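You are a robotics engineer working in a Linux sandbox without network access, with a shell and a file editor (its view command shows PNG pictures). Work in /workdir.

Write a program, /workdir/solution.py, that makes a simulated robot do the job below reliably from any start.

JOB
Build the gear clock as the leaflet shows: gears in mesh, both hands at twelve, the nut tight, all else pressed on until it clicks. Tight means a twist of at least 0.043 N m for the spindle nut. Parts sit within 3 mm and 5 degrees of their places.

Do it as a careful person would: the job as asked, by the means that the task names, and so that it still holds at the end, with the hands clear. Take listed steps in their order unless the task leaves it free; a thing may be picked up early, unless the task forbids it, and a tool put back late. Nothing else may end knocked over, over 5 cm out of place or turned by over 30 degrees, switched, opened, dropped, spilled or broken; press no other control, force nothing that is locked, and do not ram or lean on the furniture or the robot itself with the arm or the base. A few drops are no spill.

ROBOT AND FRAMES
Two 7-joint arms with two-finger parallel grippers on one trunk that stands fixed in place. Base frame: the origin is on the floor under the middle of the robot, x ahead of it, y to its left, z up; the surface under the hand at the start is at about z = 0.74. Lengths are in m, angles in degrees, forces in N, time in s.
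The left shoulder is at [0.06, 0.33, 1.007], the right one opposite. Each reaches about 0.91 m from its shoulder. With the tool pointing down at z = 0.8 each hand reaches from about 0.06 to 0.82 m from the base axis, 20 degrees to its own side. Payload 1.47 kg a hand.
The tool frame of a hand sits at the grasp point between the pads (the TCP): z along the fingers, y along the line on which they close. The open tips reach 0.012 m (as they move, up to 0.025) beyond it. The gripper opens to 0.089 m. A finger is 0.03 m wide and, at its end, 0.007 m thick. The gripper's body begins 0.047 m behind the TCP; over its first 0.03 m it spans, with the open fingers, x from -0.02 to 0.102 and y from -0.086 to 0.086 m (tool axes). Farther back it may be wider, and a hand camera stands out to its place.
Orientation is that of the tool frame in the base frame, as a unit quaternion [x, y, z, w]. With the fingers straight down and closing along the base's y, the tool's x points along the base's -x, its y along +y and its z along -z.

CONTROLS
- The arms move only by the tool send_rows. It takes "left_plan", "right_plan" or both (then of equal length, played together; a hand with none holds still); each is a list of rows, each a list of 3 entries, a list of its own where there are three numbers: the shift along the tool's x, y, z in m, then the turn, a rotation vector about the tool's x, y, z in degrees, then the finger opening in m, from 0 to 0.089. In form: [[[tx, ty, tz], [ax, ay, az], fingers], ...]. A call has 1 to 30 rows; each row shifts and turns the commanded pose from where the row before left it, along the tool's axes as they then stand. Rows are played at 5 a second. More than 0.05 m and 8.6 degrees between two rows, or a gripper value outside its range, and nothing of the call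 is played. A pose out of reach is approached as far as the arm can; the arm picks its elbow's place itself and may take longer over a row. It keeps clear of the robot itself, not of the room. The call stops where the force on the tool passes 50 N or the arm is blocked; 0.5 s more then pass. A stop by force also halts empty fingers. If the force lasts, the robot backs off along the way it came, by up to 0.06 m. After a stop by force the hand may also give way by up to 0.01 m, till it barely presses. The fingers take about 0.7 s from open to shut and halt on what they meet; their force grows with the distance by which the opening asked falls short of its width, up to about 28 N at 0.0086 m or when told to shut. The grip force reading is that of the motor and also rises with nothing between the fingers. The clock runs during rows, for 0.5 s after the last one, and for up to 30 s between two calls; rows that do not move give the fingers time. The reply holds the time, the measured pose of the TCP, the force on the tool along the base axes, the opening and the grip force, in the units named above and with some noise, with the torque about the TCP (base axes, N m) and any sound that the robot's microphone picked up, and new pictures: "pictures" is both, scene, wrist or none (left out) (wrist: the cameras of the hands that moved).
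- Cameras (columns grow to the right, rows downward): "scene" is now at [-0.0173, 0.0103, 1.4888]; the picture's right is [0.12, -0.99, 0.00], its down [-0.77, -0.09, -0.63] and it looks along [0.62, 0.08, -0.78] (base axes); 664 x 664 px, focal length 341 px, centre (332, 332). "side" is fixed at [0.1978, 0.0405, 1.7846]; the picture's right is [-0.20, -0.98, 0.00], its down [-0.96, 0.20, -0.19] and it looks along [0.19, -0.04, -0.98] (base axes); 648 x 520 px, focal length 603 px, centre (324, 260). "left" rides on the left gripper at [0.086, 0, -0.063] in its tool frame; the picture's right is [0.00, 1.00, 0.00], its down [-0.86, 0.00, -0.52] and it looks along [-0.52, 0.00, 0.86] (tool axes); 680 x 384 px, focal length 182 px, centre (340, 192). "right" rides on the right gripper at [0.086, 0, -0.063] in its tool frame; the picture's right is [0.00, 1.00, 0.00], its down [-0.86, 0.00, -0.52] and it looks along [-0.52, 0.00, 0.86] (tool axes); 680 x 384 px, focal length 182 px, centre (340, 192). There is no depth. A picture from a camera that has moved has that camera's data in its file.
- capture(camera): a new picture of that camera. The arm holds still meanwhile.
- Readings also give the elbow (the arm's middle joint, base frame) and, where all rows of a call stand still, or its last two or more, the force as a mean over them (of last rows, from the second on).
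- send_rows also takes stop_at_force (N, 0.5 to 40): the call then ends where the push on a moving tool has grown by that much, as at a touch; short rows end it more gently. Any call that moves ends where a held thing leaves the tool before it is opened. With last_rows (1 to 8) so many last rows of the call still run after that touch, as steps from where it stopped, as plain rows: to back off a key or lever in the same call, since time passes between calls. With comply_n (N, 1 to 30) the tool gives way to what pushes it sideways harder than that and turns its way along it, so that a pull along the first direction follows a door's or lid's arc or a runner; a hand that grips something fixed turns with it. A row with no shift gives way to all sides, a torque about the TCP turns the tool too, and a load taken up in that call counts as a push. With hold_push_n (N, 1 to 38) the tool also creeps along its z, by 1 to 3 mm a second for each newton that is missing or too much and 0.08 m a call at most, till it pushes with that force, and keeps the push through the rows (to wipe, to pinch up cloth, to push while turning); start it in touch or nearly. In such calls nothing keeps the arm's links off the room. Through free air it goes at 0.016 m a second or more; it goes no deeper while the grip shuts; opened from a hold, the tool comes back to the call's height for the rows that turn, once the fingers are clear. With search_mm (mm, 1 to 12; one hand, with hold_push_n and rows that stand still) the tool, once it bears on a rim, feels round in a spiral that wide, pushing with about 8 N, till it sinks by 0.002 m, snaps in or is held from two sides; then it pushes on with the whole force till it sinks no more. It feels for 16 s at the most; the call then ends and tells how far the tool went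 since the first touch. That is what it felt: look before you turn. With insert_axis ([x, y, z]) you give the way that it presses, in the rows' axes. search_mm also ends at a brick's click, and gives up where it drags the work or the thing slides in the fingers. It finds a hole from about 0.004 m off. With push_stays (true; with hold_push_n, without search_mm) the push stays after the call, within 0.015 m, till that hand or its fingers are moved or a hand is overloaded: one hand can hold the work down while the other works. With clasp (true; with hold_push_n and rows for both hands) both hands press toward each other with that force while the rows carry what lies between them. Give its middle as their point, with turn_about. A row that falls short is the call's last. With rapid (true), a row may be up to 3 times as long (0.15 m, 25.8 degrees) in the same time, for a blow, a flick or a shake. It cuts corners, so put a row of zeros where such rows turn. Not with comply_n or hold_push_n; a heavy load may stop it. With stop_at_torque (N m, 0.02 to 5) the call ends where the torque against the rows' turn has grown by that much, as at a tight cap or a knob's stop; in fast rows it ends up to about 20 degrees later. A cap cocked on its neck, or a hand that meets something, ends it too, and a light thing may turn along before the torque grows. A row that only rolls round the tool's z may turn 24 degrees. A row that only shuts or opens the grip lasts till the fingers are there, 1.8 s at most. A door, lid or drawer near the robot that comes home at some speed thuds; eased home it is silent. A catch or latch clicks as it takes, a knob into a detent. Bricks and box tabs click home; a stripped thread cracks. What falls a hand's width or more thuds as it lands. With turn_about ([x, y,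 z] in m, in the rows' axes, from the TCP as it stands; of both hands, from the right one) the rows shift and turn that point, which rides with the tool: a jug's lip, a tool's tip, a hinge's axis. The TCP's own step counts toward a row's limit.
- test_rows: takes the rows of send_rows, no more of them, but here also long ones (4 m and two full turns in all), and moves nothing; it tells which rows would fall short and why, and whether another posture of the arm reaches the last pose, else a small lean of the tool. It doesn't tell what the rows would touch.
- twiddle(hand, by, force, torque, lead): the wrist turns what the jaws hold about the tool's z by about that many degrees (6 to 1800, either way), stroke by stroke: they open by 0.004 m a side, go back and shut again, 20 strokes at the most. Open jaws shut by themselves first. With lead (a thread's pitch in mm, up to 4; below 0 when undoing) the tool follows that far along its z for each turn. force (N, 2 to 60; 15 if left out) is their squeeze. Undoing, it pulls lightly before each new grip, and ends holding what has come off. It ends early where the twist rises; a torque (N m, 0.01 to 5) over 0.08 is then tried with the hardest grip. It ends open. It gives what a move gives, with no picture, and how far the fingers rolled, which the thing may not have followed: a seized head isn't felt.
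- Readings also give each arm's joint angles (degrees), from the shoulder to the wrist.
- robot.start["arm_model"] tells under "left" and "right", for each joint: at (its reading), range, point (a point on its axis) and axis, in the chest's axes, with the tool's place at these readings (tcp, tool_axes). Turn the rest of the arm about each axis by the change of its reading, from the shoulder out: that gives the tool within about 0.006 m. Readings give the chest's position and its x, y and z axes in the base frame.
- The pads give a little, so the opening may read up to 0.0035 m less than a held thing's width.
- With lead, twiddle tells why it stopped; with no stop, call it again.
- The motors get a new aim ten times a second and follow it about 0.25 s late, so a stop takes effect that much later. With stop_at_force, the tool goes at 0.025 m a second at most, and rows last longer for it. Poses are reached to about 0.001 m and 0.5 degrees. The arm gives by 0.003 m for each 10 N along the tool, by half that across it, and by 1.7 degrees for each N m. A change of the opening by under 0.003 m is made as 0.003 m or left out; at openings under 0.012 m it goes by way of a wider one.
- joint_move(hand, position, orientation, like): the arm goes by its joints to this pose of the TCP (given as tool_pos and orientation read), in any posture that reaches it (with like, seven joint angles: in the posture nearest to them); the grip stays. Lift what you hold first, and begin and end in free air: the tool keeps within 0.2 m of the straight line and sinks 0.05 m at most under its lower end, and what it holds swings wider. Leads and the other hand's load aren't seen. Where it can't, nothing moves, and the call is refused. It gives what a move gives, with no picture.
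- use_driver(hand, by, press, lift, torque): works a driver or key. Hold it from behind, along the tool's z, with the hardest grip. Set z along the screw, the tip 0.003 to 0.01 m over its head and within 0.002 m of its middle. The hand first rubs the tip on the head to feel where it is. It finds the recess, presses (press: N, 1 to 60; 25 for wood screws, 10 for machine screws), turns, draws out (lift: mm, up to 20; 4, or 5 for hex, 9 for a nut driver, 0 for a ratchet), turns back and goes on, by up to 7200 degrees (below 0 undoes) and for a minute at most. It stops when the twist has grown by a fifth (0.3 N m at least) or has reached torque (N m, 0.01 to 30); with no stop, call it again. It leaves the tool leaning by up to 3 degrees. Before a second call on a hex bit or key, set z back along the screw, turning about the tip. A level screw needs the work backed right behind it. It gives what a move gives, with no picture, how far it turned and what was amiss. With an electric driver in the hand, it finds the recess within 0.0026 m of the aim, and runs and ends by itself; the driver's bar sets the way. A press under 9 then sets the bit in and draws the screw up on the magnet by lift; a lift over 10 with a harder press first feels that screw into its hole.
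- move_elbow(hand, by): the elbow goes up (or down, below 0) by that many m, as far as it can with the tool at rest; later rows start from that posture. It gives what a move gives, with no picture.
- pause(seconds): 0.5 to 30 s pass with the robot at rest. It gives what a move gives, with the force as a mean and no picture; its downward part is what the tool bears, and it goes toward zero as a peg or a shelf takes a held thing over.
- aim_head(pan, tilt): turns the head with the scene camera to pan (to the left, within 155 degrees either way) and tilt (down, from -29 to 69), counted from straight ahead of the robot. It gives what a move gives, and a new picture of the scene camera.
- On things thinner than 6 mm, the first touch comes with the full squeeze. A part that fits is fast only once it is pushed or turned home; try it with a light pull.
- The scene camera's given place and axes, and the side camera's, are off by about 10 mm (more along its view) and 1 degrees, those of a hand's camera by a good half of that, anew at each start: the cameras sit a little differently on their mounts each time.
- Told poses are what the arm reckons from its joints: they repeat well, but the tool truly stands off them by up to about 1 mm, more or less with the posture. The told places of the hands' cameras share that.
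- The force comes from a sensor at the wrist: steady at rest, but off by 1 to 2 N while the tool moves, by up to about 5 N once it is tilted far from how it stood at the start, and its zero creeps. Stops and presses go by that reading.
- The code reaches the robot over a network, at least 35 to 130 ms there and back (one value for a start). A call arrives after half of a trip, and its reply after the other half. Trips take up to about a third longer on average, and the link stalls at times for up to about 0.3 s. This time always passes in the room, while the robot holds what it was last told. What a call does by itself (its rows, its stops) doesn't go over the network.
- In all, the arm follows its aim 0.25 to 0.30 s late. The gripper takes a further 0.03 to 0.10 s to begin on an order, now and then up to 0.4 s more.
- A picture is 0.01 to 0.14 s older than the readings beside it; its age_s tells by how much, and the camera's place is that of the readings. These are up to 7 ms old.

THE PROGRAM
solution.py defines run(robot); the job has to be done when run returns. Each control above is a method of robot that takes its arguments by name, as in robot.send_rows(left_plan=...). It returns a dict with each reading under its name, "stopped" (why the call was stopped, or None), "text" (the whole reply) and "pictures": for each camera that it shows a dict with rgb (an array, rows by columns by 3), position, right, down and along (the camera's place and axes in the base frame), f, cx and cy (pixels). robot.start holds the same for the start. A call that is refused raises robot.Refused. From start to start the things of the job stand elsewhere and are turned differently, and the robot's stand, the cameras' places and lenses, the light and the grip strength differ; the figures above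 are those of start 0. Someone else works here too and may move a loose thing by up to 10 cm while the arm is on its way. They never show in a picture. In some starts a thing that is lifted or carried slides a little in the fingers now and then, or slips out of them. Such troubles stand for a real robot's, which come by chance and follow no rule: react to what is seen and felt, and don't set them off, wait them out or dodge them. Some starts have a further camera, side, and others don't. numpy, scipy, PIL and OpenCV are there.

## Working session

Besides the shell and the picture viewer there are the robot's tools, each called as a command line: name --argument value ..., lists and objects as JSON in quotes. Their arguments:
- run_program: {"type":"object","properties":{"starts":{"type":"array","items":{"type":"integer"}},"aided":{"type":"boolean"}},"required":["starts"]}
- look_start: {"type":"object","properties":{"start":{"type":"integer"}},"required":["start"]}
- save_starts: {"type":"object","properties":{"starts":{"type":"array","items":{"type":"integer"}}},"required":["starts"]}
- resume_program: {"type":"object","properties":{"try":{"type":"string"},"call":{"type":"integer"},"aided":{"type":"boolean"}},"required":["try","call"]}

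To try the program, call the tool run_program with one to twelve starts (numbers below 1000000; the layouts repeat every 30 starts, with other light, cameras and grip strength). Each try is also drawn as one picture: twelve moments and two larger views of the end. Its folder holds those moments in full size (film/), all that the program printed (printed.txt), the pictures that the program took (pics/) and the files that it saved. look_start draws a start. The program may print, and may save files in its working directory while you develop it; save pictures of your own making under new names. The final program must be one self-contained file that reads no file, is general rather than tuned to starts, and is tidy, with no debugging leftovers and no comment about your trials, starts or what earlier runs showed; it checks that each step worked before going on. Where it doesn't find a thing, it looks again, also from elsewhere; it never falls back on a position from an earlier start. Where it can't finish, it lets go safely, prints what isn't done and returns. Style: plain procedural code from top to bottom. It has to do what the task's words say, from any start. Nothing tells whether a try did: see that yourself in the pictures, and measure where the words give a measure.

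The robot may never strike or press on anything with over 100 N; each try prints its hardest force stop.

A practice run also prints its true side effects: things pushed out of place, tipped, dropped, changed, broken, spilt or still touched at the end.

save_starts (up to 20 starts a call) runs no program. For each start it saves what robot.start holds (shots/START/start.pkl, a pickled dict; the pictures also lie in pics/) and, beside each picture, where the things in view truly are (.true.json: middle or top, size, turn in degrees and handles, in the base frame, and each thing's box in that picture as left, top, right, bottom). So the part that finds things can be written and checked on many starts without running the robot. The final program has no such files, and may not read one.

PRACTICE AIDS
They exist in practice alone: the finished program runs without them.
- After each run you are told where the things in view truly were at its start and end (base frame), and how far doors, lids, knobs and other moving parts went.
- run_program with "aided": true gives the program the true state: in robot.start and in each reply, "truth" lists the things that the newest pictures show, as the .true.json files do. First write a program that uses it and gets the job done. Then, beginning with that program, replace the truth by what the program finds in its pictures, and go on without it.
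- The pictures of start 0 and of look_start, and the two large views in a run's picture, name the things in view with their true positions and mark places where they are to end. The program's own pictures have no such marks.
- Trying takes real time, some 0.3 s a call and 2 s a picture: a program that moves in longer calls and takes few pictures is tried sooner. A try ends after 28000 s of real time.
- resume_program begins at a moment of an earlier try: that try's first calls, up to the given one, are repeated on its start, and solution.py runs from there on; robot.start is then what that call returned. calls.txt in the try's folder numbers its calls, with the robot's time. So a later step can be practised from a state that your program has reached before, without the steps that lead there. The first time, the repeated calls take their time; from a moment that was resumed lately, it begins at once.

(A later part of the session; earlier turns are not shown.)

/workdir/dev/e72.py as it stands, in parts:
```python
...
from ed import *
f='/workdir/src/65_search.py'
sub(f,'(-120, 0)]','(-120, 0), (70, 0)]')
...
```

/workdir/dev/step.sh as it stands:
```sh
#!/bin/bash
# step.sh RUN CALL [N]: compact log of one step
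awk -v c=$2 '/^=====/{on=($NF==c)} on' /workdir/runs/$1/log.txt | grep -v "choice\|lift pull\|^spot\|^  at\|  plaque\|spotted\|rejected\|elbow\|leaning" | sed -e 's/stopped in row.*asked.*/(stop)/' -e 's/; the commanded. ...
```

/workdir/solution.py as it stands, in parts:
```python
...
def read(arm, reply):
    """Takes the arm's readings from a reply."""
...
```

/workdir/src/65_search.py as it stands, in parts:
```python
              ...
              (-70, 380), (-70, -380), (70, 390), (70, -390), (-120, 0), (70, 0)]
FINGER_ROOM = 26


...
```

run_program --starts '[107,110,112,109]'

```text
start 107: the program ran to its end; ended at 1238 s after 772 calls; force stops 0; side effects: none; picture: runs/059_start107/film.png
truly, at the start (base frame, m): clock plaque middle [0.527, -0.027, 0.764], turned -89.0 degrees; brass gear middle [0.468, 0.177, 0.752], turned 22.0 degrees; silver gear middle [0.466, 0.257, 0.752], turned -13.0 degrees; copper gear middle [0.548, 0.259, 0.752], turned 8.0 degrees; black gear middle [0.55, 0.177, 0.752], turned -20.0 degrees; red axle cap middle [0.45, 0.327, 0.752], turned -90.0 degrees; red axle cap middle [0.496, 0.327, 0.752], turned -90.0 degrees; red axle cap middle [0.542, 0.327, 0.752], turned -90.0 degrees; red axle cap middle [0.588, 0.327, 0.752], turned -90.0 degrees; hour pearl middle [0.452, -0.245, 0.753], turned -90.0 degrees; hour pearl middle [0.452, -0.297, 0.753], turned -90.0 degrees; hour pearl middle [0.452, -0.349, 0.753], turned -90.0 degrees; hour pearl middle [0.452, -0.401, 0.753], turned -90.0 degrees; cream rose stud middle [0.506, -0.299, 0.756], turned -90.0 degrees; pink rose stud middle [0.506, -0.415, 0.756], turned -90.0 degrees; brown rose stud middle [0.506, -0.241, 0.756],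 turned -90.0 degrees
truly, at the end (base frame, m): clock plaque middle [0.577, -0.037, 0.764], turned -87.0 degrees; brass gear middle [0.468, 0.177, 0.752], turned 22.0 degrees; silver gear middle [0.466, 0.257, 0.752], turned -13.0 degrees; copper gear middle [0.548, 0.259, 0.752], turned 8.0 degrees; black gear middle [0.55, 0.177, 0.752], turned -20.0 degrees; red axle cap middle [0.45, 0.327, 0.752], turned -90.0 degrees; red axle cap middle [0.496, 0.327, 0.752], turned -90.0 degrees; red axle cap middle [0.542, 0.327, 0.752], turned -90.0 degrees; red axle cap middle [0.588, 0.327, 0.752], turned -90.0 degrees; hour pearl middle [0.625, 0.023, 0.768], turned -149.0 degrees; hour pearl middle [0.576, 0.068, 0.768], turned -69.0 degrees; hour pearl middle [0.58, -0.026, 0.768], turned 28.0 degrees; hour pearl middle [0.531, 0.018, 0.768], turned 160.0 degrees; cream rose stud middle [0.506, -0.299, 0.756], turned -90.0 degrees; pink rose stud middle [0.506, -0.415, 0.756], turned -90.0 degrees; brown rose stud middle [0.506, -0.241, 0.756], turned -90.0 degrees
Not done: brass gear, silver gear, copper gear, black gear, cap, cap, cap, cap, hour hand, minute hand, nut, cream rose, pink rose, brown rose, teal rose

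start 110: the program ran to its end; ended at 1222 s after 758 calls; force stops 0; side effects: none; picture: runs/059_start110/film.png
truly, at the start (base frame, m): clock plaque middle [0.542, -0.084, 0.764], turned -162.0 degrees; brass gear middle [0.455, 0.133, 0.752], turned 19.0 degrees; silver gear middle [0.457, 0.213, 0.752], turned -16.0 degrees; copper gear middle [0.539, 0.211, 0.752], turned 5.0 degrees; black gear middle [0.537, 0.129, 0.752], turned -23.0 degrees; red axle cap middle [0.445, 0.284, 0.752], turned -93.0 degrees; red axle cap middle [0.49, 0.281, 0.752], turned -93.0 degrees; red axle cap middle [0.536, 0.279, 0.752], turned -93.0 degrees; red axle cap middle [0.582, 0.277, 0.752], turned -93.0 degrees; hour pearl middle [0.452, -0.295, 0.753], turned -90.0 degrees; hour pearl middle [0.452, -0.347, 0.753], turned -90.0 degrees; hour pearl middle [0.452, -0.399, 0.753], turned -90.0 degrees; hour pearl middle [0.452, -0.451, 0.753], turned -90.0 degrees; cream rose stud middle [0.506, -0.349, 0.756], turned -90.0 degrees; pink rose stud middle [0.506, -0.465, 0.756], turned -90.0 degrees; brown rose stud middle [0.506, -0.291, 0.756], turned -90.0 degrees
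truly, at the end (base frame, m): clock plaque middle [0.542, -0.084, 0.764], turned -162.0 degrees; brass gear middle [0.455, 0.133, 0.752], turned 19.0 degrees; silver gear middle [0.457, 0.213, 0.752], turned -16.0 degrees; copper gear middle [0.539, 0.211, 0.752], turned 5.0 degrees; black gear middle [0.537, 0.129, 0.752], turned -23.0 degrees; red axle cap middle [0.445, 0.284, 0.752], turned -93.0 degrees; red axle cap middle [0.49, 0.281, 0.752], turned -93.0 degrees; red axle cap middle [0.536, 0.279, 0.752], turned -93.0 degrees; red axle cap middle [0.582, 0.277, 0.752], turned -93.0 degrees; hour pearl middle [0.644, -0.056, 0.768], turned -93.0 degrees; hour pearl middle [0.613, -0.115, 0.768], turned -175.0 degrees; hour pearl middle [0.554, -0.085, 0.768], turned 155.0 degrees; hour pearl middle [0.585, -0.026, 0.768], turned 146.0 degrees; cream rose stud middle [0.506, -0.349, 0.756], turned -90.0 degrees; pink rose stud middle [0.506, -0.465, 0.756], turned -90.0 degrees; brown rose stud middle [0.506, -0.291, 0.756], turned -90.0 degrees
Not done: brass gear, silver gear, copper gear, black gear, cap, cap, cap, cap, hour hand, minute hand, nut, cream rose, pink rose, brown rose, teal rose

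start 112: the program ran to its end; ended at 1867 s after 1180 calls; force stops 0; side effects: none; picture: runs/059_start112/film.png
truly, at the start (base frame, m): clock plaque middle [0.536, 0.068, 0.764], turned -166.0 degrees; brass gear middle [0.454, 0.29, 0.752], turned 15.0 degrees; silver gear middle [0.462, 0.369, 0.752], turned -20.0 degrees; copper gear middle [0.544, 0.361, 0.752], turned 1.0 degrees; black gear middle [0.536, 0.28, 0.752], turned -27.0 degrees; red axle cap middle [0.455, 0.441, 0.752], turned -97.0 degrees; red axle cap middle [0.501, 0.435, 0.752], turned -97.0 degrees; red axle cap middle [0.546, 0.429, 0.752], turned -97.0 degrees; red axle cap middle [0.592, 0.424, 0.752], turned -97.0 degrees; hour pearl middle [0.452, -0.145, 0.753], turned -90.0 degrees; hour pearl middle [0.452, -0.197, 0.753], turned -90.0 degrees; hour pearl middle [0.452, -0.249, 0.753], turned -90.0 degrees; hour pearl middle [0.452, -0.301, 0.753], turned -90.0 degrees; cream rose stud middle [0.506, -0.199, 0.756], turned -90.0 degrees; pink rose stud middle [0.506, -0.315, 0.756], turned -90.0 degrees; brown rose stud middle [0.506, -0.141, 0.756], turned -90.0 degrees
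truly, at the end (base frame, m): clock plaque middle [0.537, 0.068, 0.764], turned -166.0 degrees; brass gear middle [0.455, 0.29, 0.752], turned 15.0 degrees; silver gear middle [0.466, 0.37, 0.752], turned -20.0 degrees; copper gear middle [0.544, 0.361, 0.752], turned 1.0 degrees; black gear middle [0.564, 0.085, 0.773], turned 47.0 degrees; red axle cap middle [0.455, 0.441, 0.752], turned -97.0 degrees; red axle cap middle [0.501, 0.435, 0.752], turned -97.0 degrees; red axle cap middle [0.546, 0.429, 0.752], turned -97.0 degrees; red axle cap middle [0.592, 0.424, 0.752], turned -97.0 degrees; hour pearl middle [0.562, 0.068, 0.767], turned 120.0 degrees; hour pearl middle [0.548, 0.066, 0.768], turned -84.0 degrees; hour pearl middle [0.605, 0.033, 0.768], turned -74.0 degrees; hour pearl middle [0.582, 0.124, 0.768], turned 135.0 degrees; cream rose stud middle [0.506, -0.199, 0.756], turned -90.0 degrees; pink rose stud middle [0.506, -0.315, 0.756], turned -90.0 degrees; brown rose stud middle [0.506, -0.141, 0.756], turned -90.0 degrees
Not done: brass gear, silver gear, copper gear, black gear, cap, cap, cap, cap, pearl, hour hand, minute hand, nut, cream rose, pink rose, brown rose, teal rose

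start 109: the program ran to its end; ended at 1603 s after 993 calls; force stops 0; side effects: none; picture: runs/059_start109/film.png
truly, at the start (base frame, m): clock plaque middle [0.48, -0.001, 0.764], turned -90.0 degrees; brass gear middle [0.368, 0.227, 0.752], turned 22.0 degrees; silver gear middle [0.366, 0.307, 0.752], turned -13.0 degrees; copper gear middle [0.448, 0.309, 0.752], turned 8.0 degrees; black gear middle [0.45, 0.227, 0.752], turned -20.0 degrees; red axle cap middle [0.35, 0.377, 0.752], turned -90.0 degrees; red axle cap middle [0.396, 0.377, 0.752], turned -90.0 degrees; red axle cap middle [0.442, 0.377, 0.752], turned -90.0 degrees; red axle cap middle [0.488, 0.377, 0.752], turned -90.0 degrees; hour pearl middle [0.352, -0.195, 0.753], turned -90.0 degrees; hour pearl middle [0.352, -0.247, 0.753], turned -90.0 degrees; hour pearl middle [0.352, -0.299, 0.753], turned -90.0 degrees; hour pearl middle [0.352, -0.351, 0.753], turned -90.0 degrees; cream rose stud middle [0.406, -0.249, 0.756], turned -90.0 degrees; pink rose stud middle [0.406, -0.365, 0.756], turned -90.0 degrees; brown rose stud middle [0.406, -0.191, 0.756], turned -90.0 degrees
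truly, at the end (base frame, m): clock plaque middle [0.48, -0.002, 0.764], turned -90.0 degrees; brass gear middle [0.368, 0.227, 0.752], turned 22.0 degrees; silver gear middle [0.366, 0.307, 0.752], turned -13.0 degrees; copper gear middle [0.448, 0.309, 0.752], turned 8.0 degrees; black gear middle [0.45, 0.227, 0.752], turned -20.0 degrees; red axle cap middle [0.35, 0.377, 0.752], turned -90.0 degrees; red axle cap middle [0.396, 0.377, 0.752], turned -90.0 degrees; red axle cap middle [0.442, 0.377, 0.752], turned -90.0 degrees; red axle cap middle [0.488, 0.377, 0.752], turned -90.0 degrees; hour pearl middle [0.483, 0.103, 0.768], turned 10.0 degrees; hour pearl middle [0.484, 0.009, 0.768], turned -64.0 degrees; hour pearl middle [0.437, 0.056, 0.768], turned -79.0 degrees; hour pearl middle [0.531, 0.056, 0.768], turned -128.0 degrees; cream rose stud middle [0.406, -0.249, 0.756], turned -90.0 degrees; pink rose stud middle [0.406, -0.365, 0.756], turned -90.0 degrees; brown rose stud middle [0.406, -0.191, 0.756], turned -90.0 degrees
Not done: brass gear, silver gear, copper gear, black gear, cap, cap, cap, cap, hour hand, minute hand, nut, cream rose, pink rose, brown rose, teal rose
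```

```bash
cd /workdir; for s in 107 110 112 109; do echo "== $s"; grep "=====\|TEST\|STRAY\|FASTEN\|LOST\|GRASP failed\|PUT DOWN\|TIP OVER\|STEP\|Traceback\|PUSH\|DRAG" runs/059_start$s/log.txt | cut -c1-34 | tr '\n' '|' | sed 's/|=====/\n=====/g; s/  */ /g'; echo; done
```

```text
== 107
===== pearl call 66|LOST 0.0 [580.6 -60.6 832.7]|GRASP failed|PUT DOWN [549.05 48.8 760.28] -7|TIP OVER [549.05 48.8 760.28] 94|TEST DROP pearl [625. 26.1 796.4|LOST 0.0 [625. 26.1 796.4]|TEST blind|TIP OVER [551.48 -7.72 760.28] -9
===== pearl call 246|TEST DROP pearl [585. -24.4 797.2|LOST 0.0 [585. -24.4 797.2]|PUT DOWN [ 451.82 -297.24 744.1 ]|PUT DOWN [ 451.82 -297.24 744.1 ]|TIP OVER [551.25 -7.88 760.44] -9
===== pearl call 394|TEST DROP pearl [534.8 15.3 794.7|LOST 0.0 [534.8 15.3 794.7]|TEST blind|PUT DOWN [ 451.82 -297.24 744.1 ]|TIP OVER [550.54 -9.61 758.94] -9
===== pearl call 563|PUT DOWN [548.5 47.26 758.86] 96|TIP OVER [548.5 47.26 758.86] 94|TEST DROP pearl [580.5 64.1 793.4|LOST 0.0 [580.5 64.1 793.4]|TIP OVER [548.5 47.26 758.86] 94|
== 110
===== pearl call 48|TEST DROP pearl [ 610.4 -113. 79|LOST 0.0 [ 610.4 -113. 795.5]|TEST blind|TIP OVER [ 581.49 -105.65 759.83]|FASTEN failed|TIP OVER [ 580.52 -105.63 760.28]
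===== pearl call 226|TEST DROP pearl [559.2 -85.5 794.1|LOST 0.0 [559.2 -85.5 794.1]|PUT DOWN [ 452.55 -294.83 745.1 ]|TIP OVER [ 580.49 -105.84 760.27]
===== pearl call 330|TEST DROP pearl [582.5 -31.4 795.9|LOST 0.0 [582.5 -31.4 795.9]|TEST blind|PUT DOWN [ 452.55 -294.83 745.1 ]|PUT DOWN [ 580.33 -105.98 760.34]|TIP OVER [ 580.33 -105.98 760.34]
===== pearl call 520|PUT DOWN [ 452.55 -294.83 745.1 ]|TIP OVER [ 580.38 -105.85 760.22]|TEST DROP pearl [640.1 -56.9 796.1|LOST 0.0 [640.1 -56.9 796.1]|PUT DOWN [ 452.55 -294.83 745.1 ]|TIP OVER [ 580.38 -105.85 760.22]|
== 112
===== pearl call 48|TEST DROP pearl [602.6 36.5 796.3|LOST 0.0 [602.6 36.5 796.3]|TEST blind|TIP OVER [573.47 44.5 760.47] -8
===== pearl call 164|TEST DROP pearl [550.9 62.9 796. |LOST 0.0 [550.9 62.9 796. ]|PUT DOWN [559.94 99.59 760.87] 22|PUT DOWN [559.94 99.59 760.87] 14|TIP OVER [559.94 99.59 760.87] 99|PUT DOWN [559.89 99.44 760.49] 43|STRAY [569.74 65.58 760.49 114.96|TIP OVER [559.89 99.44 760.49] 99|GRASP failed|GRASP failed
===== pearl call 440|PUT DOWN [ 541.84 -141.89 744.9 ]|TEST DROP pearl [586.6 124.5 795.3|LOST 0.0 [586.6 124.5 795.3]|TEST blind|PUT DOWN [559.77 99.38 760.66] -1|PUT DOWN [559.77 99.38 760.66] 14|TIP OVER [559.77 99.38 760.66] 99
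===== pearl call 658|GRASP failed|GRASP failed|GRASP failed|GRASP failed|GRASP failed|GRASP failed|GRASP failed|GRASP failed|GRASP failed|GRASP failed|GRASP failed|GRASP failed|GRASP failed|GRASP failed|GRASP failed|GRASP failed|GRASP failed|GRASP failed|GRASP failed|GRASP failed|GRASP failed|GRASP failed|GRASP failed|GRASP failed|GRASP failed|GRASP failed|GRASP failed|TIP OVER [559.63 99.41 760.58] 99|GRASP failed|GRASP failed|STEP failed|
== 109
===== pearl call 48|TEST DROP pearl [525.5 59.5 795.7|LOST 0.0 [525.5 59.5 795.7]|TEST blind|TIP OVER [453.92 29.3 760.18] -8
===== pearl call 135|TEST DROP pearl [483.1 14.5 795.3|LOST 0.0 [483.1 14.5 795.3]|TIP OVER [453.79 29.16 760.31] -8
===== pearl call 226|GRASP failed|GRASP failed|TIP OVER [452.7 85.85 760.35] 92|TIP OVER [452.7 85.85 760.35] 92|TIP OVER [452.7 85.85 760.35] 92|TIP OVER [452.7 85.85 760.35] 92|TIP OVER [452.7 85.85 760.35] 92|TIP OVER [452.7 85.85 760.35] 92|TEST DROP pearl [436.9 54.2 795. |LOST 0.0 [436.9 54.2 795. ]|TEST blind|GRASP failed|PUT DOWN [ 351.31 -298.06 744.8 ]|PUT DOWN [453.4 29.28 760.35] -5|TIP OVER [453.4 29.28 760.35] -8
===== pearl call 609|TEST DROP pearl [478.4 99.1 796.2|LOST 0.0 [478.4 99.1 796.2]|GRASP failed|GRASP failed|GRASP failed|GRASP failed|PUT DOWN [453.21 85.03 760.57] -1|PUT DOWN [453.21 85.03 760.57] 14|TIP OVER [453.21 85.03 760.57] 92|
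```

```bash
cd /workdir && W=200 dev/step.sh 059_start112 658 40; echo; awk '/^=====/{on=($NF==164)} on' runs/059_start112/log.txt | sed -n '/STRAY/,$p' | grep -v "spotted\|^  at\|plaque\|rejected\|choice\|elbow" | cut -c1-120 | head -50
```

```text
===== pearl call 658| survey (0, -270) right WARY
668  identify none [ 595.21 -143.86 739.58 0. ] 0.23
676  identify none [ 546.42 -109.28 739.58 -33.51] 0.08
684  identify none [ 595.47 -188.77 739.58 14.19] 0.22
693  identify none [ 508.28 -164.67 745.58 0. ] -0.02| survey (0, 270) left WARY
701  identify [536.34 280.51 750.58 -0. ] 0.35 72| closed 0.27| doubtful
705  identify [452.37 358.8 750.58 0. ] 0.31 72| closed 0.35| felt 3.32 yaw 51.2 shift 10.5| grip 0.0 [ 9.97 0.6 -30.12 -50.93] [452.37 358.8 745.58] X
716  identify [452.28 358.72 745.58 0. ] 0.32 72| closed 0.35| felt 3.42 yaw 26.19 shift 10.5| grip 0.0 [ 10.14 0.6 -30.22 -26.35] [452.28 358.72 745.58] X
727  identify [447.77 366.61 739.58 0. ] 0.21 72| closed 0.12| felt 3.62 yaw 25.39 shift 10.5| grip 0.0 [ 10.53 0.6 -30.22 -25.41] [447.77 366.61 745.58] X
738  identify [451.96 359.55 750.58 0. ] 0.27 72| closed 0.31| felt 12.62 yaw 85.31 shift 10.5| grip 0.0 [ 10.67 0.6 -39.12 -85.22] [451.96 359.55 745.58] X
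749  identify [459.75 354.88 745.58 0. ] 0.29 72| closed 0.26| felt 3.32 yaw 62.56 shift 10.5| grip 0.0 [ 10.38 0.6 -30.02 -62.52] [459.75 354.88 745.58] X
760  identify [453.75 359.66 739.58 -0. ] 0.36 72| closed 0.45| felt 3.32 yaw 41.31 shift 10.5| grip 0.0 [ 10.62 0.6 -30.32 -41.11] [453.75 359.66 745.58] X
775  identify [461.3 354.4 745.58 0. ] 0.2 72| closed 0.13| doubtful
779  identify [452.38 359.04 745.58 -0. ] 0.27 72| closed 0.2| doubtful
783  identify none [454.4 290.53 750.58 -0. ] 0.16
791  identify [477. 377.75 739.58 -0. ] 0.36 72| closed 0.44| felt 3.42 yaw 26.53 shift -10.5| grip 0.0 [-10.44 0.6 -30.12 -26.6 ] [477. 377.75 745.58] X
802  identify [471.04 383.64 739.58 -0. ] 0.34 72| closed 0.37| felt 3.42 yaw 67.43 shift -10.5| grip 0.0 [-11.21 0.6 -30.02 -67.41] [471.04 383.64 745.58] X
813  identify [476.95 377.6 745.58 -0. ] 0.37 72| closed 0.41| felt 3.22 yaw 40.51 shift -10.5| grip 0.0 [-10.92 0.6 -30.12 -40.35] [476.95 377.6 745.58] X
824  identify [476.76 377.41 745.58 0. ] 0.31 72| closed 0.37| felt 12.72 yaw 120.49 shift 10.5| grip 0.0 [ 10.3 0.6 -39.12 -120.25] [476.76 377.41 745.58] X
835  identify [479.24 369.95 745.58 0. ] 0.3 72| closed 0.21| felt 3.42 yaw 25.44 shift -10.5| grip 0.0 [-10.23 0.6 -30.12 -25.65] [479.24 369.95 745.58] X
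846  identify [477.83 377.3 745.58 0. ] 0.29 72| closed 0.28| felt 3.42 yaw 66.46 shift -10.5| grip 0.0 [-10.83 0.6 -30.22 -66.17] [477.83 377.3 745.58] X
861  identify [449.45 367.39 745.58 0. ] 0.3 72| closed 0.27| felt 3.42 yaw 26.48 shift 10.5| grip 0.0 [ 10.5 0.6 -30.32 -26.24] [449.45 367.39 745.58] X
872  identify [452.68 359.63 745.58 -0. ] 0.3 72| closed 0.27| felt 3.62 yaw 63.31 shift 10.5| grip 0.0 [ 10.62 0.6 -30.22 -63.34] [452.68 359.63 745.58] X
887  identify none [454.3 290.55 750.58 -0. ] 0.16
891  identify [454.62 359.25 745.58 0. ] 0.32 72| closed 0.37| felt 3.52 yaw 47.24 shift 10.5| grip 0.0 [ 10.53 0.6 -30.32 -47.28] [454.62 359.25 745.58] X
906  identify [461.34 354.55 745.58 0. ] 0.27 72| closed 0.26| felt 3.52 yaw 94.5 shift 10.5| grip 0.0 [ 11.2 0.6 -30.12 -94.78] [461.34 354.55 745.58] X
917  identify [454.94 359.45 745.58 0. ] 0.33 72| closed 0.37| felt 3.42 yaw 26.27 shift 10.5| grip 0.0 [ 9.85 0.6 -30.12 -26.46] [454.94 359.45 745.58] X
932  identify [454.07 359.26 739.58 -0. ] 0.25 72| closed 0.22| doubtful
936  identify none [454.68 290.04 750.58 -0. ] 0.18
944  identify none [464.79 375.48 739.58 241.36] 0.23
948  identify [477.26 361.89 739.58 0. ] 0.24 72| closed 0.27| felt 3.42 yaw 120.37 shift 10.5| grip 0.0 [ 10.39 0.6 -30.32 -120.67] [477.26 361.89 745.58] X
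963  identify [470.47 355.42 745.58 0. ] 0.2 72| closed 0.16| doubtful
967  identify [450.47 375.74 745.58 0. ] 0.33 72| closed 0.33| felt 12.62 yaw 26.68 shift 10.5 X
975  identify [450.37 376.04 739.58 0. ] 0.37 72| closed 0.41| felt 3.62 yaw 119.73 shift -10.5| grip 0.0 [ -10.3 0.6 -30.22 -119.74] [450.37 376.04 745.58] X
986  identify [450.6 376.37 739.58 -0. ] 0.38 72| closed 0.44| felt 12.62 yaw 53.77 shift 10.5| grip 0.0 [ 10.31 0.6 -39.42 -54. ] [450.6 376.37 745.58] X
997  identify [450.86 376.51 739.58 -0. ] 0.29 72| closed 0.25| felt 12.72 yaw 93.79 shift -10.5| grip 0.0 [-10.63 0.6 -39.32 -93.89] [450.86 376.51 745.58] X
1008  identify [451.28 376.4 739.58 -0. ] 0.37 72| closed 0.41| felt 12.42 yaw 26.76 shift 10.5| grip 0.0 [ 10.49 0.6 -39.12 -26.6 ] [451.28 376.4 745.58] X
1019  identify [451.15 376.12 739.58 0. ] 0.38 72| closed 0.45| felt 3.32 yaw 120.72 shift -10.5| grip 0.0 [ -10.61 0.6 -30.32 -120.67] [451.15 376.12 745.58] X
1034  identify [453.62 314.6 739.58 183.64] 0.34 62| closed 0.32| felt 3.32 yaw 87.76 shift -10.5| grip 0.0 [-10.22 0.6 -30.32 95.58] [453.62 314.6 745.58] X
1045  identify [453.68 313.4 739.58 -0. ] 0.09 72| closed 0.06| felt 3.52 yaw 63.59 shift -10.5| grip 0.0 [-10.65 0.6 -30.12 -63.5 ] [453.68 313.4 745.58] X

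STRAY [569.74  65.58 760.49 114.96]
  [pic 365 left]
   identify [569.78  65.42 754.49 111.1 ] 0.38 62 [0.97 0.44 0.91 1.13]
   closed 0.44
  felt -0.09 yaw 110.57 shift 10.5
  grip 12.0 [ 10.52   0.6  -27.9    0.32] [569.78  65.42 760.4 ]
  lift pull 0.3
TIP OVER [559.89  99.44 760.49] 99.83 [0.77 0.34 0.63] [-0.04 -0.05  0.16] [-35.8, 34.0, 45.7, 123.1, 69.6, 39.5, -138.2
   down at [-1.79 13.86 40.41] 12.0
  [pic 383 left]
   identify [559.78  99.52 754.49   0.  ] 0.47 0 [1.31 0.63 0.99 0.96]
   closed 0.68
  felt 11.51 yaw 13.24 shift 0
GRASP failed
  [pic 391 left]
   identify [560.19  99.92 754.49   0.  ] 0.47 0 [1.3  0.62 0.97 0.96]
   closed 0.65
  felt 9.31 yaw 63.3 shift 0
GRASP failed
  [pic 399 left]
   identify [560.   100.16 760.49   0.  ] 0.37 0 [1.2  0.71 0.91 0.96]
   closed 0.42
  felt 0.21 yaw 114.31 shift 0
  grip 12.0 [  -0.19    0.6   -27.9  -114.08] [559.98 100.15 760.7 ]
  lift pull 0.2
  [pic 411 left]
  held [  -0.6     0.57  -27.9  -114.08] change [-0.41 -0.03 -0.   -0.  ] score 0.47
  sunk 4.46 foot 3.34 xy err [0.69 0.03]
  [pic 418 left]
  touch: foot 3.83 gap 0.0 False
   !! snap None
  pressed [-1.9  1.  25.6] foot 2.13 True
```

```bash
cd /workdir && sed -n 8,22p src/10_head.py; python3 - <<'E'
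p='/workdir/src/65_search.py'; t=open(p).read()
t=t.replace("FINGER_ROOM = 26\n","FINGER_ROOM = 26  # how far around a seat the fingers come down\n"); open(p,'w').write(t)
E
python3 build.py final; awk 'length>120' solution.py; grep -n "#dev\|[^.]log(\|TEST\|open(" solution.py; diff dev/final_058.py solution.py; cp solution.py dev/final_060.py; rm -rf dev/src060; cp -r src dev/src060
```

```text
from types import SimpleNamespace

import cv2
import numpy as np
from scipy.optimize import least_squares
from scipy.spatial.transform import Rotation

UP = np.array([0.0, 0.0, 1.0])
DOWN = np.diag([-1.0, 1.0, -1.0])
STILL = np.zeros(3)
WORKTOP = np.array([500.0, 0.0, 740.0])  # the middle of the area in which the plaque is searched for
TIP = 25.7  # how far the fingertips stand beyond the TCP when they hold a part
GRIP_SHIFT = 0.6  # how far to the side of the TCP the squeezing fingers hold a part
TRAVEL = 75  # height of the TCP over the plaque at which a held part clears everything
REACH = 690  # horizontal distance from its shoulder up to which a hand works well
1782 lines
967a968
> FINGER_ROOM = 26  # how far around a seat the fingers come down
1030c1031,1034
<     """Looks from straight above at points where the part may be, until it is found upright or fallen."""
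---
>     """Looks from straight above at points where the part may be, until it is found upright or fallen.
> 
>     Beside the seat, where it would be in the fingers' way, a poorer likeness is enough.
>     """
1040c1044
<         if sight.score > hunt.sure:
---
>         if sight.score > hunt.sure * (0.5 if apart(sight.pose, seat_of(job, step)) < FINGER_ROOM else 1):
1046c1050
< def search_near(job, step, point, hunt):
---
> def search_near(job, step, point, hunt, half=110):
1050c1054
<         sights = loose_parts(job, view, step.part, point, 110, True)
---
>         sights = loose_parts(job, view, step.part, point, half, True)
1057a1062,1067
> def stray_by_seat(job, step, known):
>     """Where a fallen part of the kind lies in the fingers' way at the seat, or None. known: places to pass over."""
>     sight = search_near(job, step, seat_of(job, step), make_hunt(known, 0.3), FINGER_ROOM)
>     return None if sight is None or any(apart(sight.pose, place) < 9 for place in known) else sight.pose
> 
> 
1692c1702
<     A part that has fallen and then won't go on its pin is taken to stand on its head.
---
>     A part that won't go on its pin after one of its kind has fallen is hindered by that one, or stands on its head.
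1694c1704
<     failed, duds, left_at, lost_at, shoves, on_head = [], [], None, None, 0, False
---
>     failed, duds, left_at, lost_at, shoves, on_head = [], [], None, None, 0, None
1703c1713
<         if on_head and not sight.part.lean:
---
>         if on_head is not None and apart(sight.pose, on_head) < 15 and not sight.part.lean:
1719c1729
<         on_head = False
---
>         on_head = None
1731d1740
<             on_head = step.name in job.upset and bool(step.part.fallen)
1733a1743,1745
>             if step.name in job.upset and step.part.fallen:
>                 stray = stray_by_seat(job, step, duds + [left_at])
>                 on_head, left_at = left_at, left_at if stray is None else stray
```

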